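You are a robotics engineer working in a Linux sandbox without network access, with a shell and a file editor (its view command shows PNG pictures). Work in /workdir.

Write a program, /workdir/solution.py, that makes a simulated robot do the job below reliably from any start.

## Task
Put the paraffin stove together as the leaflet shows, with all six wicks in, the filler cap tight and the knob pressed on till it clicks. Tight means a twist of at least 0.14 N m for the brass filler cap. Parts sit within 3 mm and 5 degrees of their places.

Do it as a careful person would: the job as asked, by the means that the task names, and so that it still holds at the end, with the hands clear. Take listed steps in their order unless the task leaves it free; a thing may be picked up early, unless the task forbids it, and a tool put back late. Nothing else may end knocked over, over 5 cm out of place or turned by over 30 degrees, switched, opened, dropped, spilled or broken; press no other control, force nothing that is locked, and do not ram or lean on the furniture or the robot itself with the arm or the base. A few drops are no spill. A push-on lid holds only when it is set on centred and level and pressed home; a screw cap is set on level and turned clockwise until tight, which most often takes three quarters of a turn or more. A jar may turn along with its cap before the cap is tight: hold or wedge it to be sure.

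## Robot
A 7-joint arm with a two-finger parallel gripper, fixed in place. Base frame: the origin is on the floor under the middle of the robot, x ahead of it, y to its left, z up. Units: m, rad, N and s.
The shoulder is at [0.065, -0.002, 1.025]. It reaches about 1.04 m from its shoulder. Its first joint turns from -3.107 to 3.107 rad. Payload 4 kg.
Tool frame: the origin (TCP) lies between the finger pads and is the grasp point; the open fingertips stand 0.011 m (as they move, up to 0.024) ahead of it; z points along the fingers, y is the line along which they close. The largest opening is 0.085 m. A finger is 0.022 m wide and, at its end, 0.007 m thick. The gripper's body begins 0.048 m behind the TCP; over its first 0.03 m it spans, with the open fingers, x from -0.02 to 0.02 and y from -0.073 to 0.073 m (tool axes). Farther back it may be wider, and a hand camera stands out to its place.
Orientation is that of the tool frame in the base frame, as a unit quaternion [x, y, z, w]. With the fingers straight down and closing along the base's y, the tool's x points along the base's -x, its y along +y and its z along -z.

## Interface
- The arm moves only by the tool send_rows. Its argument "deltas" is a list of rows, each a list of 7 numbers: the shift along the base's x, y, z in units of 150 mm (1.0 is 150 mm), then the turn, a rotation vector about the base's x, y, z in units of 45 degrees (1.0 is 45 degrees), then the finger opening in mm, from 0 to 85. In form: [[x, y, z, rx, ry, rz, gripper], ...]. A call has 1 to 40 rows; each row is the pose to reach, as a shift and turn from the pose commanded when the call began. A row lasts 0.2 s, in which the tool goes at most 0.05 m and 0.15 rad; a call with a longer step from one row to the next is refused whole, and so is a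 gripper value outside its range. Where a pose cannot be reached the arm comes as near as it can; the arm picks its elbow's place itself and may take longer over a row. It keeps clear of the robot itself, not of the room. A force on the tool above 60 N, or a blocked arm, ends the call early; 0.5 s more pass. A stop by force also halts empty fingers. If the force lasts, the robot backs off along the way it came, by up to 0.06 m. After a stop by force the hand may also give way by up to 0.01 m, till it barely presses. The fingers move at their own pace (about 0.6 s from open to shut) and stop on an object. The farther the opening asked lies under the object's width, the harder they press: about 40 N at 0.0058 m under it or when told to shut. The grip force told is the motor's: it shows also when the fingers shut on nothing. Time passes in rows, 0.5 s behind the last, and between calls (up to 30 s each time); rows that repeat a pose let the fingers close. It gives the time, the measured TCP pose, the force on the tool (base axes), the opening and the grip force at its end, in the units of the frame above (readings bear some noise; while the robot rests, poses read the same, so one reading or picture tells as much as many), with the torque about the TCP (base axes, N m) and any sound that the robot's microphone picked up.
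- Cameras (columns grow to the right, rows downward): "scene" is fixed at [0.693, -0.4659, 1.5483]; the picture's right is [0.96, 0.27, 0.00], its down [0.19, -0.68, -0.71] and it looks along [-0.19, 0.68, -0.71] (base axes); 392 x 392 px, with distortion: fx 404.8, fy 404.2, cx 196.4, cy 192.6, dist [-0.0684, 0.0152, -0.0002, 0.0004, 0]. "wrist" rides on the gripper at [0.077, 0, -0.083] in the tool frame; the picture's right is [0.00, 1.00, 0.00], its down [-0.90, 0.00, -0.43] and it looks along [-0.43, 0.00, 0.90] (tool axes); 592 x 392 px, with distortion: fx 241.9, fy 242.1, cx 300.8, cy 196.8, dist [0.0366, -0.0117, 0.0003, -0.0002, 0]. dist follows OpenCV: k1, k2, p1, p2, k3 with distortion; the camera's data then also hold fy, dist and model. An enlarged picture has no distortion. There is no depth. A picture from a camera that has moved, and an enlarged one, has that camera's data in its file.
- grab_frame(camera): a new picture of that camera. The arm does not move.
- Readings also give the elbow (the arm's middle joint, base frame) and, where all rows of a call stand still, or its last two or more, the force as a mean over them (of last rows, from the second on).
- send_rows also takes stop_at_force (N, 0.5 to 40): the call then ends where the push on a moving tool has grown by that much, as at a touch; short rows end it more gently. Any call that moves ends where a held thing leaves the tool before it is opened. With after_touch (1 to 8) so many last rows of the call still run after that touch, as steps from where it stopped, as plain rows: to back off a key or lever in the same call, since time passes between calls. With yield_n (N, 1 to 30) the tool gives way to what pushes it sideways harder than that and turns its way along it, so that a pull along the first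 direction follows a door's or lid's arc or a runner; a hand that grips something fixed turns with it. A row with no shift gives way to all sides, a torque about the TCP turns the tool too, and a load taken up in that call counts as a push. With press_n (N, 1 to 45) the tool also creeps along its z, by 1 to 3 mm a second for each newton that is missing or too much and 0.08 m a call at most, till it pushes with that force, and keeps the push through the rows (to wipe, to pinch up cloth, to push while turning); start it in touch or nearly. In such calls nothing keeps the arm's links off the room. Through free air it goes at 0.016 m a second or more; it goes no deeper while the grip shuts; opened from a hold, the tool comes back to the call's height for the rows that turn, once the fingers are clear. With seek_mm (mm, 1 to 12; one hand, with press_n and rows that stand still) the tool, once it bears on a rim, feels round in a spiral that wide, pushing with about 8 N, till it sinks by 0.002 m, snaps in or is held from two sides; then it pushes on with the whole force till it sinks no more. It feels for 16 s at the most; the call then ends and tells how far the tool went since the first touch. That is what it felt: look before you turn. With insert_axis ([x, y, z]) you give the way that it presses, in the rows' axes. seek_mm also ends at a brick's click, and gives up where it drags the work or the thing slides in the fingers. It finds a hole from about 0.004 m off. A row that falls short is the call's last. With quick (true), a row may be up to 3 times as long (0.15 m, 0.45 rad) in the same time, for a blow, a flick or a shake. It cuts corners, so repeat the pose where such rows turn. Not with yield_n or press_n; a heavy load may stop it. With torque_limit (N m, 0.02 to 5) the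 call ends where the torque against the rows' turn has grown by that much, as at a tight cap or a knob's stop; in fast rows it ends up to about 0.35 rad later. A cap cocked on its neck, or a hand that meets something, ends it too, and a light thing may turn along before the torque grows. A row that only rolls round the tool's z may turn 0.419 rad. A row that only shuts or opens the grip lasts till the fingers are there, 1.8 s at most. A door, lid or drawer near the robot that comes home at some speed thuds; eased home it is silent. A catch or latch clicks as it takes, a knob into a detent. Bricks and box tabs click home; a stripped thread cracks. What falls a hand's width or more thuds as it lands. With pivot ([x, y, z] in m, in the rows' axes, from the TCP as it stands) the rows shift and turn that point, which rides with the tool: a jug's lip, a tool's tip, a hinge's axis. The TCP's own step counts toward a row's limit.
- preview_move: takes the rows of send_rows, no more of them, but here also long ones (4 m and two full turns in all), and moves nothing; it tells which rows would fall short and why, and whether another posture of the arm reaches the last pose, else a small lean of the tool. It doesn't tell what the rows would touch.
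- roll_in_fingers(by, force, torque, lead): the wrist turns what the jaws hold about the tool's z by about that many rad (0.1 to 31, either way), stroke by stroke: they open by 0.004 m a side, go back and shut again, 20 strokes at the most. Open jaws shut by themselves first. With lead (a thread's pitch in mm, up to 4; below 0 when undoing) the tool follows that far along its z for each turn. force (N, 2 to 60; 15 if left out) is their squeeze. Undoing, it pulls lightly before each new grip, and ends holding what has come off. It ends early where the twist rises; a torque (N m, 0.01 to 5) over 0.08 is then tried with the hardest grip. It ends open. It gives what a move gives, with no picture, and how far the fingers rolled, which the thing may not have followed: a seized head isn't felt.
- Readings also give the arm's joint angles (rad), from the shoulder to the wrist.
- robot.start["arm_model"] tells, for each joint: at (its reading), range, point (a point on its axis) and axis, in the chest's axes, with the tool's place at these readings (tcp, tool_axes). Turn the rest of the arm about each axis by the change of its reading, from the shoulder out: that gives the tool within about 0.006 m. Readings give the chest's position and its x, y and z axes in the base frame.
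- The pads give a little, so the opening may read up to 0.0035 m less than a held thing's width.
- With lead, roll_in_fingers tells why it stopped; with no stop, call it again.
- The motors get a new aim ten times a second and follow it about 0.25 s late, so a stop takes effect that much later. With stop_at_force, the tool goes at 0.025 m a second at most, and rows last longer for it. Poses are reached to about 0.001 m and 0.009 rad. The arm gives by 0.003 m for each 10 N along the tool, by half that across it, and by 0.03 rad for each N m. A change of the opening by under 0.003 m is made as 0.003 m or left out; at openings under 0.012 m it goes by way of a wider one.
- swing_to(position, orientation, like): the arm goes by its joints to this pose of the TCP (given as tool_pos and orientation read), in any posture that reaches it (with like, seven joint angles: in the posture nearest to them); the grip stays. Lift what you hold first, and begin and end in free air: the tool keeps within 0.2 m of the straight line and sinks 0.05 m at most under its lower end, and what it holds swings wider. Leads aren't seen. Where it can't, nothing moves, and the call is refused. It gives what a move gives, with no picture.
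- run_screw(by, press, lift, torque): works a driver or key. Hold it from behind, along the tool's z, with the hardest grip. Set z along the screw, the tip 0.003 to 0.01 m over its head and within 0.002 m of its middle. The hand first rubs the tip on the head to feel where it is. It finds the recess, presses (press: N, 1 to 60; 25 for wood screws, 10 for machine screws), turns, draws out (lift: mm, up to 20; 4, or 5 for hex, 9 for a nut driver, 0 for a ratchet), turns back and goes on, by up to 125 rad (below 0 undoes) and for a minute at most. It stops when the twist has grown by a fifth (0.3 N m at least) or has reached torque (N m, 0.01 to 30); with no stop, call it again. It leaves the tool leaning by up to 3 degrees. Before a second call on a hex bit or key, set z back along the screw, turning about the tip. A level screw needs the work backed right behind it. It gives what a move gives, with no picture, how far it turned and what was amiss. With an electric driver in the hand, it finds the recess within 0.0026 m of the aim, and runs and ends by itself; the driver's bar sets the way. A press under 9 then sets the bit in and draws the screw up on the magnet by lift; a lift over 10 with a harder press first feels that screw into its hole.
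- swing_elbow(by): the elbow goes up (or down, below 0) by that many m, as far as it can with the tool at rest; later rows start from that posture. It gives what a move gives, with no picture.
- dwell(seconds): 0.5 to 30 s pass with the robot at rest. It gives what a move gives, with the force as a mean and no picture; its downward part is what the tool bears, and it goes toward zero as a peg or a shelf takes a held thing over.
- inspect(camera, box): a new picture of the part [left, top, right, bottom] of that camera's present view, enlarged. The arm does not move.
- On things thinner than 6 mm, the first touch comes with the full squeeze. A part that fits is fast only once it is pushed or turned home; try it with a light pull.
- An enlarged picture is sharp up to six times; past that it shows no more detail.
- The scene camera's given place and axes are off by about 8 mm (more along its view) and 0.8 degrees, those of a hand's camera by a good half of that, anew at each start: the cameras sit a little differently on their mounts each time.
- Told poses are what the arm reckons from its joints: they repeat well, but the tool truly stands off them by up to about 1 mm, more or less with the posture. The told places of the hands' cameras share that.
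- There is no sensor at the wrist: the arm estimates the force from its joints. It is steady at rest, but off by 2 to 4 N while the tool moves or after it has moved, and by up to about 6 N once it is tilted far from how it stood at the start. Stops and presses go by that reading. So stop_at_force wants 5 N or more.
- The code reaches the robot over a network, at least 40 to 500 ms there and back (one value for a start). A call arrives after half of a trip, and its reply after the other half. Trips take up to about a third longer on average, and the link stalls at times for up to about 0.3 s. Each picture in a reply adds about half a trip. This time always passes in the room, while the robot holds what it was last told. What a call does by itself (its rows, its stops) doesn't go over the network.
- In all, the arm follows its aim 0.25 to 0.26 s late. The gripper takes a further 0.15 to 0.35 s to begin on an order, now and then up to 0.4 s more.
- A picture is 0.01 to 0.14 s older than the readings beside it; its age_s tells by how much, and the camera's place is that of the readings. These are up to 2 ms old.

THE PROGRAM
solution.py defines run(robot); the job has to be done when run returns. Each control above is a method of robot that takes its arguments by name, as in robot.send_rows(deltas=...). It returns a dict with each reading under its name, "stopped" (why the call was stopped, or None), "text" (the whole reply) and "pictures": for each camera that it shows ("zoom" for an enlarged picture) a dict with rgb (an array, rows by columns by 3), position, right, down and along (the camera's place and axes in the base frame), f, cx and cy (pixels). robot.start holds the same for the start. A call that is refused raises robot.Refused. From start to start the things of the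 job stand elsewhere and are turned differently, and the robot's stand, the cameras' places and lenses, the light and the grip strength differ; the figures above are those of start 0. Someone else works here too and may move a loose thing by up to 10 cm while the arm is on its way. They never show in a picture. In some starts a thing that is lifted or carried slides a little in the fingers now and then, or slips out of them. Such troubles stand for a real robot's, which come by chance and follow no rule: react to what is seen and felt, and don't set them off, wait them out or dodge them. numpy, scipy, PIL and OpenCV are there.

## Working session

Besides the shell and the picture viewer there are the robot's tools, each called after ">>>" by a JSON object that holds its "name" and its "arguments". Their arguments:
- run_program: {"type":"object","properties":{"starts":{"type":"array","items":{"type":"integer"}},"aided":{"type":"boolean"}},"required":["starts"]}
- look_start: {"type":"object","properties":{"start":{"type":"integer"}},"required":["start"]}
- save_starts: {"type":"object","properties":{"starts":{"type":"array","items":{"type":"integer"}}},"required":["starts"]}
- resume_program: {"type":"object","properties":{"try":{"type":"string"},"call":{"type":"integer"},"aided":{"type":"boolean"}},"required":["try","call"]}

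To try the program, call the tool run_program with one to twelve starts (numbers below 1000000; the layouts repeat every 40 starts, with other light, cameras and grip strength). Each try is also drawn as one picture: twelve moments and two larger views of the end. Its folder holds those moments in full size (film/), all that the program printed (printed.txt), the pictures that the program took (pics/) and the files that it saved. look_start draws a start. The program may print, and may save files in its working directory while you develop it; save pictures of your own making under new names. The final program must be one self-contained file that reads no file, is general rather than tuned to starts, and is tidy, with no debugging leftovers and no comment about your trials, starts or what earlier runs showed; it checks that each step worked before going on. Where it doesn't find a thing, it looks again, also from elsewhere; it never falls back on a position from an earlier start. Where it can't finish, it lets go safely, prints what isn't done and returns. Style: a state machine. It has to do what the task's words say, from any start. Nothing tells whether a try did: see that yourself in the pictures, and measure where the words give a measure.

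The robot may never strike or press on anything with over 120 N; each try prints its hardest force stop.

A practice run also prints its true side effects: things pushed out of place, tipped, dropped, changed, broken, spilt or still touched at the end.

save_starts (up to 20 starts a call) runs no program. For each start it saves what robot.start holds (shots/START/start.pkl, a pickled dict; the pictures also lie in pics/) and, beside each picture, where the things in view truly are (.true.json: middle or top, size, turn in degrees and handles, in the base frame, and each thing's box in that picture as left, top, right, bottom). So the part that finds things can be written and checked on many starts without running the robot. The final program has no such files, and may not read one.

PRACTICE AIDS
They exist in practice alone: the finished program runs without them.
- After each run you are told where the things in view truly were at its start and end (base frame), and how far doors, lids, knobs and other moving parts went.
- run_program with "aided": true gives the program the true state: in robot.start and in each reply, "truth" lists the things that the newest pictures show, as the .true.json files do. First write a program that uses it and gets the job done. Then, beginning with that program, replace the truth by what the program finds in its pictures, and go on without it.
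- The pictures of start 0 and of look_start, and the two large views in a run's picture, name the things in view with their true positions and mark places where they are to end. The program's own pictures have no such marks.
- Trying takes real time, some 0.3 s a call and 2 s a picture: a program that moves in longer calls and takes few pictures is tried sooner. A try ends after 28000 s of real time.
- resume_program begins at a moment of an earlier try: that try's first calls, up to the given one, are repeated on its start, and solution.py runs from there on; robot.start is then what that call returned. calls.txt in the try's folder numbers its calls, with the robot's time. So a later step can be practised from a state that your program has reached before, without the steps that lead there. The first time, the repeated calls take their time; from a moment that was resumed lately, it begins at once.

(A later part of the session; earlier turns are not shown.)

```bash
cd /workdir && cat src/f_room.py src/g_eyes.py
```

```text
# ---------------------------------------------------------------- the room, and ways through it

class Thing:
    """Something on the table. Its pose is None while it is not known where it is."""

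    def __init__(self, kind, pose=None):
        self.kind, self.shape, self.pose = kind, kind.shape, pose
        self.base = None    # the tank or rack that it stands in
        self.step = None    # the step that it has completed

    @property
    def rods(self):
        return place_rods(self.pose, self.shape.rods)

    @property
    def skin(self):
        return apply(self.pose, self.shape.skin)

    @property
    def middle(self):
        return self.skin.mean(0)


class Room:
    """What is known of the table and the things on it."""

    def __init__(self):
        self.table = 0.74   # the usual height, till it is measured
        self.tank, self.rack = Thing(TANK), Thing(RACK)
        self.parts = [Thing(step.kind) for step in STEPS]
        self.held = []
        self.clutter = NO_RODS

    def known(self, without=()):
        return [t for t in (self.tank, self.rack, *self.parts) if t.pose is not None and t not in without]

    def rods(self, without=()):
        return np.vstack([NO_RODS, *(thing.rods for thing in self.known(without))])

    def obstacles(self, without=()):
        return np.vstack([self.rods(without), self.clutter])

    def relocate(self, thing, pose):
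        """Gives a thing a new pose and takes along what stands in it."""
        for part in self.parts:
            if part.base is thing and part.pose is not None and thing.pose is not None:
                part.pose = pose @ inverse(thing.pose) @ part.pose
        thing.pose = pose

    def seated(self, kind=None):
        return [part for part in self.parts if part.step is not None and kind in (None, part.kind)]

    def loose(self, kind=None):
        return [part for part in self.parts if part.step is None and kind in (None, part.kind)]

    def stove(self):
        """The shape of the tank with all that sits on it."""
        shape = Shape()
        for thing in (self.tank, *self.seated()):
            shape.include(thing.shape, inverse(self.tank.pose) @ thing.pose if thing.step else np.eye(4))
        return shape

    def seat(self, step):
        """Where the step's part belongs. The pan support goes where the ring truly lies."""
        seat = self.tank.pose @ frame(step.seat * MM)
        for ring in self.seated(RING) if step.kind is PAN else ():
            seat[:2, 3] = ring.pose[:2, 3]
        return seat

    def map_clutter(self, views):
        """Fences off whatever else stands on the table, as high as the pictures allow it to be."""
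        step, levels = 0.01, np.arange(0, 0.31, 0.02)
        points = grid(0.7, step) + at_height(origin(self.tank.pose), self.table)
        square = (round(len(points) ** 0.5),) * 2
        rods = self.rods()
        gaps = (norm(points[:, None, :2] - rods[:, :2]) - rods[:, 8]).min(1)
        seeds = points[(gaps > 0.012) & (gaps < 0.024)]
        empty, seen = np.zeros((len(levels), len(points)), bool), np.zeros(len(points), bool)
        for view in views:
            visible = seeds[view.unhidden(seeds, rods)]
            bare = view.region_of(visible[view.looks("grey", visible)])
            red, _, blue = cv2.split(view.smooth)
            low = cv2.erode((red > 1.75 * blue + 5).astype(np.uint8), np.ones((3, 3))) > 0
            for k, level in enumerate(levels):
                pixels = view.project(points + UP * level)
                inside = np.nonzero(view.holds(pixels))[0]
                inside = inside[view.unhidden(points[inside] + UP * level, NO_RODS if k else rods)]
                columns, rows = pixels[inside].astype(int).T
                empty[k, inside] |= bare[rows, columns] | (low[rows, columns] & (k > 0))
                seen[inside] |= k == 0
        shadows = (norm(points[:, None, :2] - rods[:, :2]) - 1.25 * rods[:, 8]).min(1) < 0.018
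        free = (empty[0] | shadows).reshape(square)
        taken = ndimage.binary_opening(seen.reshape(square) & ~free, np.ones((3, 3)))
        fence = np.nonzero((taken & ndimage.binary_dilation(free, iterations=3)).ravel())[0]
        toward_robot = points[fence] + np.linspace(0.03, 0.3, 28)[:, None, None] * unit(SHOULDER - points[fence])
        cells = np.clip((toward_robot - points[0])[..., :2] / step, 0, square[0] - 1).round().astype(int)
        fence = fence[empty[0].reshape(square)[cells[..., 0], cells[..., 1]].any(0)]
        heights = np.where(empty.any(0), levels[empty.argmax(0)], levels[-1])
        self.clutter = np.array([[*points[k], *UP, heights[k], 0, step / 2] for k in fence]).reshape(-1, 9)
        self.bare_table = points[empty[0]]


def near(rods, point, distance):
    return rods[norm(rods[:, :2] - point[:2]) < distance + rods[:, 8]]


def crowding(balls, rods):
    """A cost that grows as these balls come near the rods, and steeply once they would touch."""
    rods = near(rods, balls[0, :3], 0.25)
    if not len(rods):
        return 0.0
    gaps = (rod_distances(balls[:, :3], rods).min(1) - balls[:, 3]) / MM
    wanted = 7 + balls[:, 3] / MM * 0.6
    return 3 * (np.maximum(1 - gaps / wanted, 0) ** 2).max() + np.clip(1 - gaps.min(), 0, 30)


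def lift_needed(balls, rods, table, margin):
    """How far these balls have to rise to pass over the rods and the table with this margin."""
    lift = (table + margin + balls[:, 3] - balls[:, 2]).max()
    rods = near(rods, balls[0, :3], 0.35)
    span = rods[:, 3:6] * rods[:, 6:7]
    tops = rods[:, 2] + np.maximum(span[:, 2], 0) + rods[:, 8] * norm(rods[:, 3:5])
    aside = norm(balls[:, None, :2] - (rods[:, :2] + span[:, :2] / 2)) - rods[:, 8] - norm(span[:, :2]) / 2
    room = (balls[:, 3:] + margin) ** 2 - np.maximum(aside, 0) ** 2
    rise = tops + np.sqrt(np.maximum(room, 0)) - balls[:, 2:3]
    return max(lift, rise[room > 0].max(initial=-np.inf))


def upper_hull(heights):
    hull = np.array(heights, float)
    for a, b in product(range(len(hull)), repeat=2):
        if b > a + 1:
            hull[a:b + 1] = np.maximum(hull[a:b + 1], np.linspace(heights[a], heights[b], b - a + 1))
    return hull


def route(start, goal, balls, rods, table, margin=14 * MM):
    """Tool poses that lead up from the start and over everything to a point straight above the goal."""
    length = max(flat_distance(origin(start), origin(goal)), 0.1 * turn_along(blend(start, goal, np.linspace(0, 1, 5))))
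    shares = np.linspace(0, 1, int(length / 0.018) + 2)
    inward = -compass(azimuth_of((origin(start) + origin(goal)) / 2))
    choices = []
    for bow in (0, 0.04, 0.08, 0.14, 0.2):
        poses = [moved(pose, inward * bow * np.sin(np.pi * share))
                 for pose, share in zip(blend(start, goal, shares), shares)]
        needed = np.array([pose[2, 3] + lift_needed(place_balls(pose, balls), rods, table, margin) for pose in poses])
        needed = np.max([needed, np.r_[needed[1:], goal[2, 3]], np.r_[start[2, 3], needed[:-1]]], axis=0)
        poses = [moved(pose, UP * (z - pose[2, 3])) for pose, z in zip(poses, upper_hull(needed))]
        out_of_reach = sum(np.isinf(strain(pose)) for pose in poses[1:])
        choices.append((out_of_reach + needed.max() + bow, poses))
        if not out_of_reach and needed.max() < table + 0.38:
            break
    return min(choices, key=lambda choice: choice[0])[1]


def thin_out(poses, step):
    """Leaves out poses of a route that lie so close to their neighbours that one row covers both."""
    kept = [poses[0]]
    for pose, following in zip(poses[1:], poses[2:]):
        bend = abs(2 * pose[2, 3] - kept[-1][2, 3] - following[2, 3])
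        if norm(origin(following) - origin(kept[-1])) > step or turn_along([kept[-1], following]) > ROW_TURN or bend > 0.004:
            kept.append(pose)
    return kept + [poses[-1]]


def symmetric_turns(period):
    return np.arange(0, 2 * np.pi - 1e-6, period or 15 * DEG)


def best_setting(kind, held, seat, rods):
    """The turn on its seat that suits the hand best for a part held so: the cost and the tool's pose."""
    balls, choices = hand_balls(kind.release), []
    for turn in symmetric_turns(kind.symmetry):
        tool = seat @ spin(turn) @ inverse(held)
        cost = strain(tool) + strain(moved(tool, UP * 0.07))
        choices.append((cost + crowding(place_balls(tool, balls), rods) if np.isfinite(cost) else cost, tool))
    return min(choices, key=lambda choice: choice[0])


def grips_on(thing, table):
    """Ways to grip a thing as it lies: what each costs in itself, its family, and the tool's pose."""
    kind = thing.kind
    tip = fingertip(kind.width)
    for (rank, lean), (side, contact) in product(enumerate(kind.leans), enumerate(kind.contacts)):
        for turn in symmetric_turns(kind.grip_turn):
            tool = thing.pose @ spin(turn) @ hand_down(contact, 0, lean) @ frame(UP * (GRIP_DEPTH - tip))
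            lowest = tool[2, 3] + tip * tool[2, 2] - 0.011 * abs(tool[2, 0])
            family = (rank, side, turn if kind.symmetry else 0)
            yield 0.25 * rank, family, moved(tool, UP * max(table + kind.floor - lowest, 0))


def best_grip(thing, seat, room, avoid=()):
    """The tool pose in which to grip a thing so that it can be both lifted and set on its seat."""
    rods = room.obstacles(without=[thing])
    balls, settings, choices = hand_balls(thing.kind.opening), {}, []
    for cost, family, tool in grips_on(thing, room.table):
        cost += strain(tool) + strain(moved(tool, UP * 0.05))
        if np.isfinite(cost):
            if family not in settings:
                settings[family] = best_setting(thing.kind, inverse(tool) @ thing.pose, seat, rods)[0]
            cost += sum(2 for other in avoid if turn_along([tool, other]) < 0.5)
            choices.append((cost + settings[family] + crowding(place_balls(tool, balls), rods), tool))
    return min(choices, key=lambda choice: choice[0], default=(np.inf, None))


def viewpoint(point, distance, heading, arm, room):
    """A tool pose from which the wrist camera looks down on a point, clear of the fingers, with about this heading."""
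    sight_line = apply(frame(rotvec=(0, -12 * DEG, 0)), UP)
    rods, balls, choices = room.obstacles(), hand_balls(arm.opening), []
    for turn, pitch in product(np.arange(-90, 91, 15) * DEG, np.arange(0, 51, 8) * DEG):
        tool = hand_down((0, 0, 0), heading + turn, pitch)
        tool = moved(tool, point - apply(tool, origin(arm.camera_in_tool) + sight_line * distance))
        cost = strain(tool) + 1.5 * abs(turn) + 2 * abs(pitch - 16 * DEG)
        if np.isfinite(cost):
            choices.append((cost + crowding(place_balls(tool, balls), rods), tool))
    if not choices:
        raise Trouble("no place to look from")
    return min(choices, key=lambda choice: choice[0])[1]


# ---------------------------------------------------------------- looking for things

SURE, LIKELY = 0.45, 0.33       # scores at which a match counts, from near by and from afar


class Eyes:
    """Keeps the room up to date with the cameras."""

    def __init__(self, arm, room):
        self.arm, self.room = arm, room

    def go_to(self, tool):
        """Takes the empty hand over everything to a pose."""
        arm, room = self.arm, self.room
        way = route(arm.tool, tool, hand_balls(arm.opening), room.obstacles(), room.table)
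        arm.move(*thin_out(way, 0.04), tool, step=0.045)

    def look_at(self, point, distance, heading=None):
        heading = azimuth_of(point) if heading is None else heading
        self.go_to(viewpoint(point, distance, heading, self.arm, self.room))

    def cells_round(self, centre, radius):
        """The squares of the table within reach and within this radius."""
        cells = grid(radius, CELL) + at_height(centre, self.room.table)
        return [cell for cell in cells
                if flat_distance(cell, centre) < radius + CELL / 2 and flat_distance(cell, SHOULDER) < 1.0]

    # ---- the tank

    def green_places(self, view):
        """Where a picture shows large green things, the largest first."""
        green = COLOURS["green"](*cv2.split(view.smooth)).astype(np.uint8)
        _, _, stats, centres = cv2.connectedComponentsWithStats(cv2.morphologyEx(green, cv2.MORPH_CLOSE, np.ones((7, 7))))
        order = [k for k in np.argsort(-stats[:, cv2.CC_STAT_AREA]) if k and stats[k, cv2.CC_STAT_AREA] > 150]
        places = view.on_plane(centres[order], self.room.table + 0.06)
        return [place for place in places if 0.25 < flat_distance(place, SHOULDER) < 0.95][:3]

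    def spot_tank(self):
        """Looks for the bare tank, at any height near the table's, among the green things in the wrist's view."""
        view = self.arm.photo()
        stances = [frame(UP * lift, UP * turn) for lift in (-0.025, 0, 0.025) for turn in np.arange(0, 360, 12) * DEG]
        cells = [at_height(place, self.room.table) for place in self.green_places(view)]
        for rough in scan([view], TANK.shape, stances, cells, 3 * MM, 2):
            found = self.apparent_tank(self.arm.photo(apply(rough.pose, TANK.shape.skin), 0.02), rough.pose, (0, 120, 240))
            if found.score > SURE:
                return found.pose
        return None

    def apparent_tank(self, view, pose, turns=(0,)):
        """The pose at which the tank appears in one picture, whatever the error of the camera's mount."""
        poses = [moved(pose, UP * lift * MM) @ spin((turn + trim) * DEG)
                 for lift in (-12, -6, 0, 6, 12) for turn in turns for trim in (-4, 0, 4)]
        rough = best_match([view], TANK.shape, poses, grid(0.021, 1.5 * MM), 1.5 * MM)
        return fit([view], TANK.shape, rough.pose, (5, 5, 8, 1, 1, 3), reaches=(2, 1.5, 1, 0.6))

    def calibrate(self):
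        """Sees the tank from several sides, and so learns the camera's mount and the table's height."""
        room, views, apparent = self.room, [], []
        for turn, distance in ((0, 0.3), (80, 0.24), (0, 0.2), (-80, 0.24)):
            deck = apply(room.tank.pose, UP * DECK * MM)
            self.look_at(deck, distance, azimuth_of(deck) + turn * DEG)
            views.append(self.arm.photo(room.tank.skin, 0.012))
            apparent.append(self.apparent_tank(views[-1], room.tank.pose).pose)
        level = frame(origin(apparent[0]), UP * yaw(apparent[0]))
        found = fit(views, TANK.shape, level, (20, 20, 20, 0.05, 0.05, 3), apparent=apparent)
        if min(match([view], TANK.shape, found.pose).score for view in views) < 0.55:
            self.arm.mount.offset = np.eye(4)
            return False
        room.tank.pose, room.table = found.pose, found.pose[2, 3]
        return True

    def measure_stove(self, views, blockers=NO_RODS):
        """Finds the tank again near its last place. Tells whether it is there."""
        room, stove = self.room, self.room.stove()
        blockers = np.vstack([blockers, room.rods(without=[room.tank, *room.seated(), *room.held])])
        found = settle(views, stove, room.tank.pose, 8 * MM, 4 * DEG, blockers)
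        if found.score < LIKELY:
            return False
        if not room.seated(RING):
            blockers = np.vstack([blockers, *(part.rods for part in room.seated())])
            found = fit(views, TANK.shape, found.pose, (0.7, 0.7, 0.2, 0, 0, 0.5), blockers=blockers, reaches=(0.8, 0.5))
        room.relocate(room.tank, moved(found.pose, UP * (room.table - found.pose[2, 3])))
        return True

    def refind_stove(self, blockers=NO_RODS):
        """Searches the wrist's whole view for the tank after it has been moved."""
        room, stove, view = self.room, self.room.stove(), self.arm.photo()
        stances = [spin(yaw(room.tank.pose) + turn * DEG) for turn in range(-56, 57, 8)]
        for rough in scan([view], stove, stances, self.cells_round(origin(room.tank.pose), 0.12), 4 * MM, 1, blockers):
            last = room.tank.pose
            room.relocate(room.tank, rough.pose)
            if self.measure_stove([self.arm.photo(room.tank.skin, 0.02)], blockers):
                return True
            room.relocate(room.tank, last)
        return False

    # ---- the loose parts

    def free_at(self, thing, pose):
        """Whether a thing at this pose would keep out of all others."""
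        rods = self.room.rods(without=[thing, *(part for part in self.room.parts if part.base is thing)])
        return not len(rods) or np.percentile(rod_distances(apply(pose, thing.shape.skin), rods).min(1), 15) > -2 * MM

    def find_standing(self, thing, views, cells):
        """Searches these cells for a thing that stands on the table."""
        kind = thing.kind
        stances = [spin(turn) for turn in np.arange(0, kind.symmetry or 1e-6, 10 * DEG)]
        turn, step = (6 * DEG, 5 * MM) if kind.symmetry else (0, 2.5 * MM)
        found = [settle(views, kind.shape, rough.pose, 8 * MM, turn) for rough in scan(views, kind.shape, stances, cells, step, 3)]
        best = max((m for m in found if self.free_at(thing, m.pose)), key=lambda m: m.score, default=Match(0, None))
        if best.score < LIKELY:
            return False
        self.room.relocate(thing, moved(best.pose, UP * (self.room.table - best.pose[2, 3])))
        return True

    def read_rack(self):
        """Sees which holes of the rack hold legs and which wicks."""
        room, rack = self.room, self.room.rack
        for part in room.parts:
            if part.base is rack:
                part.pose = part.base = None
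        facing = azimuth_of(origin(rack.pose))
        self.look_at(apply(rack.pose, UP * 0.04), 0.3,
                     facing + wrap(yaw(rack.pose) + np.pi / 2 - facing, np.pi))
        views = [self.arm.photo(np.vstack([rack.skin, rack.skin + UP * 0.13]), 0.005)]
        rack.pose = settle(views, RACK.shape, rack.pose, 8 * MM, 4 * DEG).pose
        holes = [rack.pose @ frame((hole + UP * 5) * MM) for hole in RACK_HOLES]
        for kind in (LEG, WICK):
            blockers = room.rods()
            found = [settle(views, kind.shape, hole, 3 * MM, blockers=blockers) for hole in holes]
            wanted = [part for part in room.loose(kind) if part.pose is None]
            for part, best in zip(wanted, sorted(found, key=lambda m: -m.score)):
                if best.score > LIKELY:
                    part.pose, part.base = best.pose, rack
                    holes = [hole for hole in holes if flat_distance(origin(hole), origin(best.pose)) > 0.02]

    def survey(self, round_number):
        """Looks over the table on both sides of the tank for all that is missing; each round from other places."""
        arm, room = self.arm, self.room
        tank = origin(room.tank.pose)
        across = yaw(room.tank.pose) + np.pi / 2
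        across = across if abs(wrap(across - azimuth_of(tank))) < 40 * DEG else azimuth_of(tank)
        aside, nearer = ((0, 0.05), (0.12, 0.1), (-0.12, -0.02))[round_number % 3]
        wide, close = [], []
        for place in (0.3, 0.02, -0.22, -0.42):
            point = tank + compass(across + np.pi / 2) * (place + aside) - compass(across) * nearer
            self.look_at(point, 0.44, across)
            wide.append(arm.photo())
            for depth in (-0.06, 0.12):
                close.append(arm.photo([point + compass(across) * depth], 0.17))
        cells = [cell for cell in self.cells_round(tank, 0.7) if any(v.holds(v.project(cell), -40) for v in close)]
        for thing in (*room.loose(), room.rack):
            if thing.pose is None and thing.kind not in (WICK, LEG):
                self.find_standing(thing, close, cells)
        if room.rack.pose is not None and any(part.pose is None for part in room.loose(WICK) + room.loose(LEG)):
            self.read_rack()
        room.map_clutter(wide)

    def measure_loose(self, part, reach=8 * MM):
        """Measures a loose part near its last place. Tells whether it is there."""
        views = [self.arm.photo(part.skin, reach + 4 * MM)]
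        turn = 4 * DEG if part.kind.symmetry else 0
        found = settle(views, part.shape, part.pose, reach, turn, self.room.rods(without=[part]))
        if found.score > SURE:
            part.pose = found.pose
        return found.score > SURE

    def measure_held(self, part, held):
        """The pose of the part in the tool's frame; None if it is not seen near the pose held."""
        arm = self.arm
        pose = arm.tool @ held
        pads = arm.tool @ frame(UP * (fingertip(arm.width) - GRIP_DEPTH))
        views = [arm.photo(apply(pose, part.shape.skin), 0.008)]
        best = Match(0, pose)
        for turn, reach in ((0, 0), (2, 4), (20, 14)):
            poses = [turned(pose, pads[:3, 1] * angle * DEG, origin(pads)) for angle in np.arange(-turn, turn + 1, 2)]
            rough = best_match(views, part.shape, poses, grid(reach * MM, MM, pads[:3, 0], pads[:3, 2]), 1.2 * MM)
            found = fit(views, part.shape, rough.pose, (2, 0.6, 2, 1.5, 3, 1.5), pads)
            if found.score > best.score + 0.04:
                best = found
        return inverse(arm.tool) @ best.pose if best.score > LIKELY else None

    def measure_seated(self, part, step):
        """Measures a part that has been let go on its seat. Gives its score."""
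        arm, room = self.arm, self.room
        views = [arm.photo(part.skin, 0.01)]
        blockers = room.rods(without=[part])
        poses = [moved(part.pose, UP * lift * MM) for lift in (0, 2, 4, 7, 10, 14)]
        rough = best_match(views, part.shape, poses, grid(3 * MM, MM), MM, blockers)
        found = fit(views, part.shape, rough.pose, (1, 1, 2, 2, 2, 2 if part.kind.symmetry else 0), blockers=blockers)
        return found
```

```bash
cd /workdir && cat src/h_job.py exp/hooks.py dev.py tools.py
```

```text
# ---------------------------------------------------------------- the job

CAP_TORQUE, CAP_LEAD, CAP_TIGHT = 0.25, 2.0, 88 * MM
KNOB_HOME = 88.3 * MM


class Job:
    """The state machine. Each state is a method that gives the next state, or None at the end."""

    def __init__(self, robot):
        self.robot = robot
        self.arm, self.room = Arm(robot), Room()
        self.eyes = Eyes(self.arm, self.room)
        self.step = self.part = self.grip = self.held = None
        self.failures, self.surveys = 0, 0

    def run(self):
        state = self.find_tank
        while state:
            try:
                state = state()
            except (Trouble, self.robot.Refused) as trouble:
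                print(f"{state.__name__}: {trouble}")
                return

    def find_tank(self):
        arm, eyes, room = self.arm, self.eyes, self.room
        rise = [lift for lift in np.arange(0, room.table + 0.42 - arm.tool[2, 3], 0.02)
                if np.isfinite(strain(moved(arm.tool, UP * lift)))]
        arm.move(moved(arm.tool, UP * max(rise, default=0)))
        all_round = [at_height(SHOULDER + 0.55 * compass(angle * DEG), room.table) for angle in (45, 0, 90, -45, -90)]
        for place in eyes.green_places(arm.scene()) + all_round:
            arm.swing_to(viewpoint(place, 0.42, azimuth_of(place), arm, room))
            room.tank.pose = eyes.spot_tank()
            if room.tank.pose is not None and eyes.calibrate():
                return self.survey
        raise Trouble("the tank is not to be seen")

    def survey(self):
        self.eyes.survey(self.surveys)
        self.surveys += 1
        return self.choose_part

    def choose_part(self):
        room = self.room
        todo = [step for step in STEPS if not any(part.step is step for part in room.parts)]
        if not todo:
            return self.finish
        self.step = todo[0]
        known = [part for part in room.loose(self.step.kind) if part.pose is not None]
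        if not known:
            if self.surveys > 2:
                raise Trouble("not found")
            return self.survey
        self.part = min(known, key=lambda part: (part.base is room.rack, flat_distance(part.middle, room.tank.middle)))
        return self.approach

    def approach(self):
        arm, room, part = self.arm, self.room, self.part
        cost, grip = best_grip(part, room.seat(self.step), room)
        if np.isinf(cost):
            raise Trouble("no grip within reach")
        arm.opening = part.kind.opening
        planned = part.pose
        self.eyes.go_to(moved(grip, UP * 0.045))
        if not self.eyes.measure_loose(part):
            part.pose = None
            return self.search_near(planned)
        self.grip = part.pose @ inverse(planned) @ grip
        return self.take_hold

    def search_near(self, pose):
        arm, eyes, room, part = self.arm, self.eyes, self.room, self.part
        eyes.look_at(origin(pose), 0.33)
        views = [arm.photo([origin(pose)], 0.2)]
        if part.base is room.rack:
            if eyes.find_standing(room.rack, views, eyes.cells_round(origin(room.rack.pose), 0.13)):
                eyes.read_rack()
        else:
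            eyes.find_standing(part, views, eyes.cells_round(origin(pose), 0.13))
        self.failures += 1
        if self.failures > 3:
            raise Trouble("too many failures")
        return self.choose_part

    def take_hold(self):
        arm, part = self.arm, self.part
        arm.move(moved(self.grip, UP * 0.028))
        if arm.feel(self.grip, 8):
            raise Trouble("the hand met something")
        arm.set_opening(0)
        if not max(part.kind.width - 3 * MM, 0.8 * MM) < arm.width < part.kind.width + 3 * MM:
            raise Trouble("the fingers did not close on the part")
        arm.holding = True
        self.held = inverse(arm.tool) @ moved(part.pose, self.grip[:3, 1] * (self.grip[:3, 1] @ (origin(arm.tool) - origin(self.grip))))
        part.base, self.room.held = None, [part]
        return self.carry

    def load(self):
        """Balls that fill the hand and the part in it."""
        skin = apply(self.held, self.part.shape.skin)
        return np.vstack([hand_balls(self.arm.width), np.c_[skin, np.full(len(skin), 2 * MM)]])

    def carry(self):
        arm, room, part = self.arm, self.room, self.part
        rods = room.obstacles(without=[part])
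        cost, setting = best_setting(part.kind, self.held, room.seat(self.step), rods)
        way = route(arm.tool, setting, self.load(), rods, room.table, 12 * MM)
        arm.move(way[0], step=0.012)
        arm.move(*thin_out(way, 0.03), step=0.032)
        return self.line_up

    def tool_for(self, height):
        """The tool pose that holds the part level and straight over its seat, its foot at this height."""
        pose, seat = self.arm.tool @ self.held, self.room.seat(self.step)
        pose = turned(pose, swing(axis(pose), UP), origin(pose))
        if self.part.kind.symmetry:
            pose = turned(pose, UP * wrap(yaw(seat) - yaw(pose), self.part.kind.symmetry), origin(pose))
        return moved(pose, at_height(origin(seat), self.room.table + height) - origin(pose)) @ inverse(self.held)

    def measure_both(self):
        arm, eyes, room, part = self.arm, self.eyes, self.room, self.part
        held = eyes.measure_held(part, self.held)
        if held is None:
            raise Trouble("the part is not seen in the hand")
        self.held, part.pose = held, arm.tool @ held
        views = [arm.photo(room.tank.skin, 0.01), arm.photo([origin(room.seat(self.step))], 0.04)]
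        if not eyes.measure_stove(views, part.rods) and not eyes.refind_stove(part.rods):
            raise Trouble("the tank is not seen")

    def line_up(self):
        arm, room, part, step = self.arm, self.room, self.part, self.step
        hover = (step.entry + 5) * MM
        for _ in range(6):
            self.measure_both()
            wanted = self.tool_for(hover)
            off = origin(wanted @ self.held) - origin(part.pose)
            if norm(off[:2]) > 0.012:
                return self.carry
            if norm(off[:2]) < 1.2 * MM and abs(off[2]) < 4 * MM and angle_between(axis(part.pose), UP) < 1.2 * DEG:
                break
            if off[2] < -6 * MM and norm(off[:2]) > 2 * MM:
                arm.move(moved(wanted, -UP * off[2]), step=0.01)
            arm.move(wanted, step=0.008)
        return self.lower

    def lower(self):
        arm, room, part, step = self.arm, self.room, self.part, self.step
        seat = step.seat[2] * MM
        arm.feel(self.tool_for(seat + (1.5 if step.slack > 5 else -2) * MM))
        part.pose = arm.tool @ self.held
        if part.pose[2, 3] - room.table > seat + step.slack * MM:
            arm.move(moved(arm.tool, UP * (room.table + (step.entry + 5) * MM - part.pose[2, 3])), step=0.005)
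            self.failures += 1
            if self.failures > 3:
                raise Trouble("it does not go in")
            return self.line_up
        return self.let_go

    def let_go(self):
        arm, room, part = self.arm, self.room, self.part
        arm.sounds.clear()
        arm.set_opening(part.kind.release)
        arm.move(moved(arm.tool, UP * 0.045), step=0.01)
        room.held = []
        part.pose = moved(part.pose, origin(room.seat(self.step)) - origin(part.pose))
        return self.check_seat

    def check_seat(self):
        room, part = self.room, self.part
        found = self.eyes.measure_seated(part, self.step)
        part.pose, part.base, part.step = found.pose, room.tank, self.step
        self.failures = 0
        return {KNOB: self.press_knob, CAP: self.tighten_cap}.get(part.kind, self.choose_part)

    def upright_over(self, point, opening, pitches):
        """The tool pose, as steep as can be reached, with its fingertips at this point."""
        rods, balls, choices = self.room.obstacles(without=[self.part]), hand_balls(opening), []
        for pitch, turn in product(pitches, np.arange(-90, 91, 15) * DEG):
            tool = hand_down(point, azimuth_of(point) + turn, pitch) @ frame(-UP * fingertip(opening))
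            cost = strain(tool) + strain(moved(tool, UP * 0.03)) + 10 * pitch
            choices.append((cost + crowding(place_balls(tool, balls), rods), tool))
        return min(choices, key=lambda choice: choice[0])[1]

    def press_knob(self):
        arm, part = self.arm, self.part
        tool = self.upright_over(apply(part.pose, UP * 18 * MM), 0, np.arange(0, 21, 4) * DEG)
        tool = moved(tool, compass(heading_of(tool)) * 8 * MM * (abs(tool[2, 0]) > 0.01) + UP * 0.011 * abs(tool[2, 0]))
        arm.set_opening(0)
        arm.move(moved(tool, UP * 0.02), moved(tool, UP * 0.004), step=0.015)
        arm.nudge(np.zeros(3))
        rest, inward = arm.force.copy(), -compass(azimuth_of(origin(tool)))
        arm.feel(moved(tool, -UP * 0.004), 5)
        for push in (8, 14, 20, 26, 32, 38, 44, 50, 50):
            if arm.has_heard("snap"):
                break
            missing = UP * push - (arm.force - rest)
            arm.nudge((-missing * (0.3, 0.3, 0.65) + inward * missing[2] * 0.1) * MM)
        arm.move(moved(arm.tool, UP * 0.05), step=0.01)
        if not arm.has_heard("snap"):
            raise Trouble("the knob did not click")
        part.pose[2, 3] = self.room.table + KNOB_HOME
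        return self.choose_part

    def tighten_cap(self):
        arm, part = self.arm, self.part
        tool = self.upright_over(apply(part.pose, UP * 3 * MM), CAP.width, [0])
        arm.opening = CAP.opening
        arm.move(moved(tool, UP * 0.03))
        arm.move(moved(tool, UP * 0.018))
        if arm.feel(tool, 8):
            raise Trouble("the hand met something")
        tight = arm.screw(3.5, CAP_TORQUE, CAP_LEAD)
        arm.set_opening(CAP.opening)
        arm.move(moved(arm.tool, UP * 0.045), step=0.01)
        part.pose[2, 3] = self.room.table + CAP_TIGHT
        part.pose = self.eyes.measure_seated(part, self.step).pose
        if not tight:
            raise Trouble("the cap did not get tight")
        return self.choose_part

    def finish(self):
        self.eyes.look_at(apply(self.room.tank.pose, UP * 0.2), 0.22)
        print("The stove is complete.")


def run(robot):
    Job(robot).run()


# ======== development hooks
import pickle, time, functools
np.set_printoptions(precision=1, suppress=True, linewidth=200)
DEV = dict(job=None, n=0, log=[], t0=time.process_time(), clock=0, calls=0)
def _pose_txt(p):
    j = DEV['job']; z = j.room.table
    return '(%.1f %.1f %.1f) tilt %.1f yaw %.1f' % (p[0,3]*1e3, p[1,3]*1e3, (p[2,3]-z)*1e3, angle_between(axis(p), UP)/DEG, yaw(p)/DEG)
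def _state(name):
    f = getattr(Job, name)
    @functools.wraps(f)
    def g(self, *a):
        DEV['job'] = self
        print('>>', name, self.step.kind.name if self.step else '', 't=%.0f cpu=%.0f call=%d' % (DEV['clock'], time.process_time()-DEV['t0'], DEV['calls']))
        if name in ('choose_part','recover'): _save(self)
        return f(self, *a)
    setattr(Job, name, g)
def _save(job):
    r = job.room; T = [r.tank, r.rack, *r.parts]
    pickle.dump(dict(mount=job.arm.mount.offset, table=r.table, clutter=r.clutter, bare=getattr(r,'bare_table',None), opening=job.arm.opening,
        things=[(t.pose, T.index(t.base) if t.base else None, [s is t.step for s in STEPS].index(True) if t.step else None) for t in T]), open('state_%04d.pkl' % DEV['calls'], 'wb'))
for _n, _f in list(vars(Job).items()):
    if callable(_f) and _f.__code__.co_argcount == 1 and _n not in ('run', 'load') and not _n.startswith('_'): _state(_n)
_read0 = Arm._read
def _read(self, r):
    DEV['clock'] = r.get('clock', 0)
    extra = [l for l in r.get('text','').split('\n') if l and l.split(':')[0] not in ('clock','tool_pos','orientation','wrist_force','moment','gripper_width','grasp_force','joint angles','elbow','chest position','chest axes','mean force') and 'joints allow' not in l]
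    out = _read0(self, r)
    if r.get('stopped') or r.get('heard') or 'out of reach' in r.get('text',''):
        print('   !!', r.get('stopped'), '|', r.get('heard'), '| F', self.force, 'w %.1f' % (self.width*1e3), 'tcp', origin(self.tool)*1e3, 'q', np.array(r['joint angles']), [e[:150] for e in extra if not e.startswith(('stopped','heard'))])
    DEV['q'] = r.get('joint angles')
    return out
Arm._read = _read
_photo0 = Arm.photo
def _photo(self, *a, **k):
    v = _photo0(self, *a, **k); v.n = DEV['n']; DEV['n'] += 1
    return v
Arm.photo = _photo
def _names(shape):
    return ([k.name for k in (TANK,RACK,KNOB,CAP,WICK,INNER,OUTER,CHIMNEY,LEG,RING,PAN) if k.shape is shape] + ['stove'])[0]
_fit0 = fit
def fit(views, shape, pose, play, pivot=None, blockers=NO_RODS, **k):
    r = _fit0(views, shape, pose, play, pivot, blockers, **k)
    ns = [getattr(v,'n',-1) for v in views]
    print('     fit', _names(shape), 'v', ns if len(ns)<4 else '%d..%d'%(ns[0],ns[-1]), 'score %.2f' % r.score, _pose_txt(r.pose))
    DEV['log'].append(dict(name=_names(shape), views=[(getattr(v,'n',-1), v.tool, v.width) for v in views], start=pose, pose=r.pose, score=r.score, play=play, pivot=pivot, blockers=blockers.astype(np.float32), mount=views[0].mount.offset))
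    return r
_bg0 = best_grip
def best_grip(thing, *a, **k):
    c, t = _bg0(thing, *a, **k)
    if t is not None: print('     grip cost %.2f rel %.0f pitch %.0f' % (c, wrap(heading_of(t)-azimuth_of(origin(t)))/DEG, np.arcsin(t[2,0])/DEG), _pose_txt(thing.pose))
    return c, t
_nudge0 = Arm.nudge
def _nudge(self, s):
    _nudge0(self, s); print('     nudge', s*1e3, 'F', self.force, 'z %.1f' % (self.tool[2,3]*1e3))
Arm.nudge = _nudge
class _Counter:
    def __init__(s, r): s._r = r
    def __getattr__(s, n):
        a = getattr(s._r, n)
        if n in ('Refused', 'start'): return a
        def f(**k):
            DEV['calls'] += 1
            r = a(**k)
            if n == 'roll_in_fingers': print('     roll:', r['text'][-330:].replace('\n',' | '))
            return r
        return f
def run(robot):
    try:
        job = Job(_Counter(robot)); DEV['job'] = job
        job.run()
    finally:
        pickle.dump(DEV['log'], open('fits.pkl', 'wb'))
import sys,glob,time; sys.path.insert(0,'/workdir')
for f in sorted(glob.glob('/workdir/src/*.py')): exec(compile(open(f).read(),f,'exec'))
from tools import *
np.set_printoptions(precision=2,suppress=True,linewidth=170)
def mkview(d,mount):
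    T=np.eye(4); T[:3,:3]=d['R']; T[:3,3]=d['p']
    return View(d,mount,T,d['w'])
def draw(v,items,s=1,blockers=NO_RODS,im=None):
    if im is None: im=cv2.resize(v.rgb,None,fx=s,fy=s,interpolation=cv2.INTER_CUBIC)
    for shape,pose in items:
        _,local,_,_=v.edges_of(shape,pose,blockers)
        for u in v.pixels(local):
            if abs(u).max()<5000: cv2.circle(im,tuple(int(a) for a in np.round((u+.5)*s-.5)),1,(255,0,255),-1)
    return im
import pickle, json, numpy as np, cv2
from PIL import Image
def load(s): return pickle.load(open(f'/workdir/shots/{s}/start.pkl','rb'))
def mosaic(ims, cols, path, scale=1):
    h=max(i.shape[0] for i in ims); w=max(i.shape[1] for i in ims)
    rows=(len(ims)+cols-1)//cols
    M=np.zeros((rows*h,cols*w,3),np.uint8)
    for k,i in enumerate(ims):
        if i.ndim==2: i=np.dstack([i]*3)
        M[(k//cols)*h:(k//cols)*h+i.shape[0],(k%cols)*w:(k%cols)*w+i.shape[1]]=i
    if scale!=1: M=cv2.resize(M,None,fx=scale,fy=scale,interpolation=cv2.INTER_CUBIC if scale>1 else cv2.INTER_AREA)
    Image.fromarray(M).save(path)
import glob
def pics(run, kind='zoom'):
    out=[]
    for f in sorted(glob.glob(f'/workdir/runs/{run}/pics/*_{kind}.png')):
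        d=json.load(open(f[:-4]+'.json')); d['rgb']=np.array(Image.open(f).convert('RGB')); d['file']=f
        out.append(d)
    return out
```

>>> {"name": "run_program", "arguments": {"starts": [9], "aided": true}}

```text
start 9: the program ran to its end; ended at 113 s after 62 calls; force stops 0; side effects: ps knob is still touched; picture: runs/014_start9/film.png
truly, at the start (base frame, m): stove tank middle [0.513, 0.357, 0.79], turned -45.0 degrees; cotton wick middle [0.15, 0.55, 0.772], turned -31.0 degrees; cotton wick middle [0.186, 0.529, 0.772], turned -31.0 degrees; cotton wick middle [0.222, 0.507, 0.772], turned -31.0 degrees; cotton wick middle [0.258, 0.485, 0.772], turned -31.0 degrees; cotton wick middle [0.172, 0.588, 0.772], turned -31.0 degrees; stove leg middle [0.244, 0.545, 0.818], turned -31.0 degrees; stove leg middle [0.28, 0.523, 0.818], turned -31.0 degrees; stove leg middle [0.316, 0.501, 0.818], turned -31.0 degrees; inner burner sleeve middle [0.602, 0.059, 0.77], turned 116.0 degrees; outer burner sleeve middle [0.531, 0.14, 0.775], turned 48.0 degrees; green chimney middle [0.419, 0.535, 0.787], turned -45.0 degrees; black top ring middle [0.742, 0.163, 0.748], turned -45.0 degrees; pan support middle [0.392, 0.769, 0.755], turned 122.0 degrees; brass filler cap middle [0.725, -0.026, 0.748], turned -64.0 degrees; red wick knob middle [0.651, -0.017, 0.749], turned 7.0 degrees
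truly, at the end (base frame, m): stove tank middle [0.513, 0.357, 0.79], turned -45.0 degrees; cotton wick middle [0.15, 0.55, 0.772], turned -31.0 degrees; cotton wick middle [0.186, 0.529, 0.772], turned -31.0 degrees; cotton wick middle [0.222, 0.507, 0.772], turned -31.0 degrees; cotton wick middle [0.258, 0.485, 0.772], turned -31.0 degrees; cotton wick middle [0.172, 0.588, 0.772], turned -31.0 degrees; stove leg middle [0.244, 0.545, 0.818], turned -31.0 degrees; stove leg middle [0.28, 0.523, 0.818], turned -31.0 degrees; stove leg middle [0.316, 0.501, 0.818], turned -31.0 degrees; inner burner sleeve middle [0.602, 0.059, 0.77], turned 116.0 degrees; outer burner sleeve middle [0.531, 0.14, 0.775], turned 48.0 degrees; green chimney middle [0.419, 0.535, 0.787], turned -45.0 degrees; black top ring middle [0.742, 0.163, 0.748], turned -45.0 degrees; pan support middle [0.392, 0.769, 0.755], turned 122.0 degrees; red wick knob middle [0.596, 0.337, 0.862], turned 39.0 degrees; leaflet middle [0.686, 0.539, 0.873], turned -45.0 degrees
w -45.3
>> lower knob t=98 cpu=35 call=45
   !! stopped in row 6: the force on the tool changed by as much as was asked; the commanded pose now lies on the row's line, as far along as the tool got | None | F [0.9 0.4 1.5] w 27.5 tcp [589.4 333.4 869.3] q [ 0.8  0.7  0.4  1.7 -0.7  0.3  0.5] []
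>> line_up knob t=102 cpu=35 call=47
>> measure_both knob t=102 cpu=35 call=47
     fit knob v [26] score 0.66 (594.8 336.9 104.9) tilt 0.9 yaw 29.7
     fit knob v [26] score 0.74 (594.8 337.0 105.0) tilt 0.3 yaw 29.7
     fit knob v [26] score 0.69 (599.2 339.6 113.7) tilt 15.2 yaw 29.8
     fit stove v [27, 28] score 0.50 (513.7 358.8 0.0) tilt 0.0 yaw -45.3
     fit tank v [27, 28] score 0.50 (513.7 358.8 0.0) tilt 0.0 yaw -45.3
>> lower knob t=102 cpu=35 call=50
   !! stopped in row 6: the force on the tool changed by as much as was asked; the commanded pose now lies on the row's line, as far along as the tool got | None | F [2.8 0.3 0. ] w 27.5 tcp [589.7 333.1 869.2] q [ 0.8  0.7  0.4  1.7 -0.7  0.3  0.5] []
>> line_up knob t=106 cpu=35 call=52
>> measure_both knob t=106 cpu=35 call=52
     fit knob v [29] score 0.63 (595.1 336.9 105.1) tilt 0.4 yaw 29.7
     fit knob v [29] score 0.67 (594.9 337.0 103.4) tilt 0.5 yaw 29.7
     fit knob v [29] score 0.67 (594.9 337.0 103.4) tilt 0.5 yaw 29.7
     fit stove v [30, 31] score 0.47 (513.8 358.6 0.0) tilt 0.0 yaw -45.2
     fit tank v [30, 31] score 0.47 (513.8 358.6 0.0) tilt 0.0 yaw -45.2
>> lower knob t=106 cpu=36 call=55
   !! stopped in row 5: the force on the tool changed by as much as was asked; the commanded pose now lies on the row's line, as far along as the tool got | None | F [ 0.5 -0.3  1.5] w 27.5 tcp [589.9 332.6 869.2] q [ 0.8  0.7  0.4  1.7 -0.7  0.3  0.5] []
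>> line_up knob t=110 cpu=36 call=57
>> measure_both knob t=110 cpu=36 call=57
     fit knob v [32] score 0.63 (595.2 336.3 104.4) tilt 0.5 yaw 29.7
     fit knob v [32] score 0.73 (595.3 336.4 102.4) tilt 0.7 yaw 29.6
     fit knob v [32] score 0.70 (599.4 338.7 112.4) tilt 14.8 yaw 29.7
     fit stove v [33, 34] score 0.48 (513.6 358.6 0.0) tilt 0.0 yaw -45.4
     fit tank v [33, 34] score 0.48 (513.6 358.6 0.1) tilt 0.0 yaw -45.4
>> lower knob t=110 cpu=36 call=60
   !! stopped in row 5: the force on the tool changed by as much as was asked; the commanded pose now lies on the row's line, as far along as the tool got | None | F [ 1.2 -0.6 -0.3] w 27.5 tcp [589.3 333.7 868.8] q [ 0.8  0.7  0.4  1.7 -0.6  0.3  0.5] []
lower: it does not go in
```

```bash
cd /workdir && cat runs/014_start9/printed.txt | cut -c1-260; cat runs/014_start9/calls.txt | tail -30 | cut -c1-200
```

```text
>> find_tank  t=0 cpu=0 call=0
     fit tank v [1] score 0.81 (512.6 360.0 -2.8) tilt 0.3 yaw -45.6
     fit tank v [2] score 0.82 (514.2 360.4 -3.1) tilt 0.2 yaw -45.6
     fit tank v [3] score 0.79 (511.6 359.2 -3.4) tilt 0.2 yaw -45.6
     fit tank v [4] score 0.76 (514.8 360.7 -3.5) tilt 0.2 yaw -45.6
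     fit tank v [5] score 0.77 (516.1 358.1 -3.3) tilt 0.5 yaw -45.6
     fit tank v 2..5 score 0.83 (513.7 357.9 2.1) tilt 0.0 yaw -45.5
>> survey  t=29 cpu=4 call=13
solution.py:558: RuntimeWarning: overflow encountered in square
  hits += (np.maximum(1 - (distance / limit) ** 2, 0) * inside).sum(0)
     fit knob v 7..17 score 0.73 (651.0 -15.0 0.0) tilt 0.0 yaw 0.0
     fit knob v 7..17 score 0.31 (566.2 563.7 0.0) tilt 0.0 yaw 0.0
     fit knob v 7..17 score 0.27 (446.2 0.4 0.0) tilt 0.0 yaw 0.0
     fit filler cap v 7..17 score 0.82 (725.2 -25.1 -0.0) tilt 0.0 yaw 0.0
     fit filler cap v 7..17 score 0.01 (796.0 -302.6 0.0) tilt 0.0 yaw 0.0
     fit filler cap v 7..17 score 0.19 (985.7 -129.8 0.0) tilt 0.0 yaw 0.0
     fit inner sleeve v 7..17 score 0.62 (602.3 60.8 0.0) tilt 0.0 yaw 0.0
     fit inner sleeve v 7..17 score 0.30 (521.1 367.4 -0.0) tilt 0.0 yaw 0.0
     fit inner sleeve v 7..17 score 0.27 (836.8 -170.8 -0.0) tilt 0.0 yaw 0.0
     fit outer sleeve v 7..17 score 0.56 (531.9 140.9 0.0) tilt 0.0 yaw 0.0
     fit outer sleeve v 7..17 score 0.36 (514.9 357.4 0.0) tilt 0.0 yaw 0.0
     fit outer sleeve v 7..17 score 0.30 (273.5 195.0 0.0) tilt 0.0 yaw 0.0
     fit chimney v 7..17 score 0.60 (419.8 535.6 -0.1) tilt 0.0 yaw 0.0
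     fit chimney v 7..17 score 0.17 (511.3 349.5 -0.0) tilt 0.0 yaw 0.0
     fit chimney v 7..17 score 0.14 (235.3 168.8 0.0) tilt 0.0 yaw 0.0
     fit top ring v 7..17 score 0.63 (744.2 162.9 -0.0) tilt 0.0 yaw 19.6
     fit top ring v 7..17 score 0.75 (744.1 162.8 -0.0) tilt 0.0 yaw 74.6
     fit top ring v 7..17 score 0.62 (744.2 162.8 -0.0) tilt 0.0 yaw 12.2
     fit pan support v 7..17 score 0.17 (531.2 93.3 -0.0) tilt 0.0 yaw 33.9
     fit pan support v 7..17 score 0.19 (255.1 175.0 -0.0) tilt 0.0 yaw 36.1
     fit pan support v 7..17 score 0.18 (525.2 115.9 0.0) tilt 0.0 yaw 13.8
     fit rack v 7..17 score 0.72 (233.9 527.6 0.1) tilt 0.0 yaw 148.5
     fit rack v 7..17 score 0.63 (647.9 497.4 0.0) tilt 0.0 yaw 135.8
     fit rack v 7..17 score 0.50 (700.1 434.7 -0.0) tilt 0.0 yaw 134.7
     fit rack v [18] score 0.74 (233.8 526.7 0.0) tilt 0.0 yaw 148.5
     fit leg v [18] score 0.52 (316.9 501.5 5.0) tilt 0.0 yaw 148.5
     fit leg v [18] score 0.11 (295.0 464.7 5.0) tilt 0.0 yaw 148.5
     fit leg v [18] score 0.37 (280.9 523.6 5.0) tilt 0.0 yaw 148.5
     fit leg v [18] score 0.07 (259.6 487.0 5.0) tilt 0.0 yaw 148.5
     fit leg v [18] score 0.30 (245.3 545.3 5.0) tilt 0.0 yaw 148.5
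     fit leg v [18] score 0.07 (221.6 505.9 5.0) tilt 0.0 yaw 148.5
     fit leg v [18] score 0.07 (207.6 564.3 5.0) tilt 0.0 yaw 148.5
     fit leg v [18] score 0.11 (184.9 533.2 5.0) tilt 0.0 yaw 148.5
     fit leg v [18] score 0.14 (172.6 590.3 5.0) tilt 0.0 yaw 148.5
     fit leg v [18] score 0.12 (152.2 549.7 5.0) tilt 0.0 yaw 148.5
     fit wick v [18] score 0.55 (294.1 464.2 5.0) tilt 0.0 yaw 148.5
     fit wick v [18] score 0.51 (259.2 486.0 5.0) tilt 0.0 yaw 148.5
     fit wick v [18] score 0.05 (245.8 548.8 5.0) tilt 0.0 yaw 148.5
     fit wick v [18] score 0.59 (222.5 508.2 5.0) tilt 0.0 yaw 148.5
     fit wick v [18] score 0.04 (206.3 571.6 5.0) tilt 0.0 yaw 148.5
     fit wick v [18] score 0.55 (186.1 530.7 5.0) tilt 0.0 yaw 148.5
     fit wick v [18] score 0.39 (173.4 590.3 5.0) tilt 0.0 yaw 148.5
     fit wick v [18] score 0.47 (150.3 552.3 5.0) tilt 0.0 yaw 148.5
>> choose_part  t=77 cpu=34 call=31
>> approach knob t=77 cpu=34 call=31
     grip cost 0.06 rel 1 pitch 10 (651.0 -15.0 0.0) tilt 0.0 yaw 0.0
     fit knob v [19] score 0.76 (652.3 -15.5 -0.0) tilt 0.0 yaw 0.0
>> take_hold knob t=84 cpu=34 call=33
>> carry knob t=89 cpu=34 call=36
>> line_up knob t=96 cpu=34 call=38
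>> measure_both knob t=96 cpu=34 call=38
     fit knob v [20] score 0.67 (594.5 336.0 113.5) tilt 2.0 yaw 29.3
     fit knob v [20] score 0.69 (594.6 336.1 114.2) tilt 3.3 yaw 29.3
     fit knob v [20] score 0.72 (587.8 332.1 106.8) tilt 18.8 yaw 29.3
     fit stove v [21, 22] score 0.65 (513.8 358.8 0.0) tilt 0.0 yaw -45.5
     fit tank v [21, 22] score 0.65 (513.8 358.8 0.0) tilt 0.0 yaw -45.5
>> measure_both knob t=98 cpu=34 call=42
     fit knob v [23] score 0.72 (594.4 336.0 104.7) tilt 0.6 yaw 29.7
     fit knob v [23] score 0.72 (594.4 336.0 104.2) tilt 0.5 yaw 29.7
     fit knob v [23] score 0.66 (594.0 335.5 96.8) tilt 2.4 yaw 29.7
     fit stove v [24, 25] score 0.50 (513.6 358.8 0.0) tilt 0.0 yaw -45.3
     fit tank v [24, 25] score 0.50 (513.6 358.8 0.1) tilt 0.0 yaw -45.3
>> lower knob t=98 cpu=35 call=45
   !! stopped in row 6: the force on the tool changed by as much as was asked; the commanded pose now lies on the row's line, as far along as the tool got | None | F [0.9 0.4 1.5] w 27.5 tcp [589.4 333.4 869.3] q [ 0.8  0.7  0.4  1.7 -0.7  0.3  0.5] []
>> line_up knob t=102 cpu=35 call=47
>> measure_both knob t=102 cpu=35 call=47
     fit knob v [26] score 0.66 (594.8 336.9 104.9) tilt 0.9 yaw 29.7
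     fit knob v [26] score 0.74 (594.8 337.0 105.0) tilt 0.3 yaw 29.7
     fit knob v [26] score 0.69 (599.2 339.6 113.7) tilt 15.2 yaw 29.8
     fit stove v [27, 28] score 0.50 (513.7 358.8 0.0) tilt 0.0 yaw -45.3
     fit tank v [27, 28] score 0.50 (513.7 358.8 0.0) tilt 0.0 yaw -45.3
>> lower knob t=102 cpu=35 call=50
   !! stopped in row 6: the force on the tool changed by as much as was asked; the commanded pose now lies on the row's line, as far along as the tool got | None | F [2.8 0.3 0. ] w 27.5 tcp [589.7 333.1 869.2] q [ 0.8  0.7  0.4  1.7 -0.7  0.3  0.5] []
>> line_up knob t=106 cpu=35 call=52
>> measure_both knob t=106 cpu=35 call=52
     fit knob v [29] score 0.63 (595.1 336.9 105.1) tilt 0.4 yaw 29.7
     fit knob v [29] score 0.67 (594.9 337.0 103.4) tilt 0.5 yaw 29.7
     fit knob v [29] score 0.67 (594.9 337.0 103.4) tilt 0.5 yaw 29.7
     fit stove v [30, 31] score 0.47 (513.8 358.6 0.0) tilt 0.0 yaw -45.2
     fit tank v [30, 31] score 0.47 (513.8 358.6 0.0) tilt 0.0 yaw -45.2
>> lower knob t=106 cpu=36 call=55
   !! stopped in row 5: the force on the tool changed by as much as was asked; the commanded pose now lies on the row's line, as far along as the tool got | None | F [ 0.5 -0.3  1.5] w 27.5 tcp [589.9 332.6 869.2] q [ 0.8  0.7  0.4  1.7 -0.7  0.3  0.5] []
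>> line_up knob t=110 cpu=36 call=57
>> measure_both knob t=110 cpu=36 call=57
     fit knob v [32] score 0.63 (595.2 336.3 104.4) tilt 0.5 yaw 29.7
     fit knob v [32] score 0.73 (595.3 336.4 102.4) tilt 0.7 yaw 29.6
     fit knob v [32] score 0.70 (599.4 338.7 112.4) tilt 14.8 yaw 29.7
     fit stove v [33, 34] score 0.48 (513.6 358.6 0.0) tilt 0.0 yaw -45.4
     fit tank v [33, 34] score 0.48 (513.6 358.6 0.1) tilt 0.0 yaw -45.4
>> lower knob t=110 cpu=36 call=60
   !! stopped in row 5: the force on the tool changed by as much as was asked; the commanded pose now lies on the row's line, as far along as the tool got | None | F [ 1.2 -0.6 -0.3] w 27.5 tcp [589.3 333.7 868.8] q [ 0.8  0.7  0.4  1.7 -0.6  0.3  0.5] []
lower: it does not go in
33 83.8 s inspect
34 84.9 s send_rows
35 87.3 s send_rows
36 89.2 s send_rows
37 90.4 s send_rows
38 95.9 s send_rows
39 96.0 s inspect
40 96.2 s inspect
41 96.3 s inspect
42 98.0 s send_rows
43 98.1 s inspect
44 98.3 s inspect
45 98.5 s inspect
46 100.5 s send_rows
47 101.9 s send_rows
48 102.0 s inspect
49 102.2 s inspect
50 102.3 s inspect
51 104.3 s send_rows
52 105.7 s send_rows
53 105.9 s inspect
54 106.1 s inspect
55 106.2 s inspect
56 108.2 s send_rows
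57 109.5 s send_rows
58 109.6 s inspect
59 109.8 s inspect
60 109.9 s inspect
61 111.9 s send_rows
62 113.3 s send_rows
```

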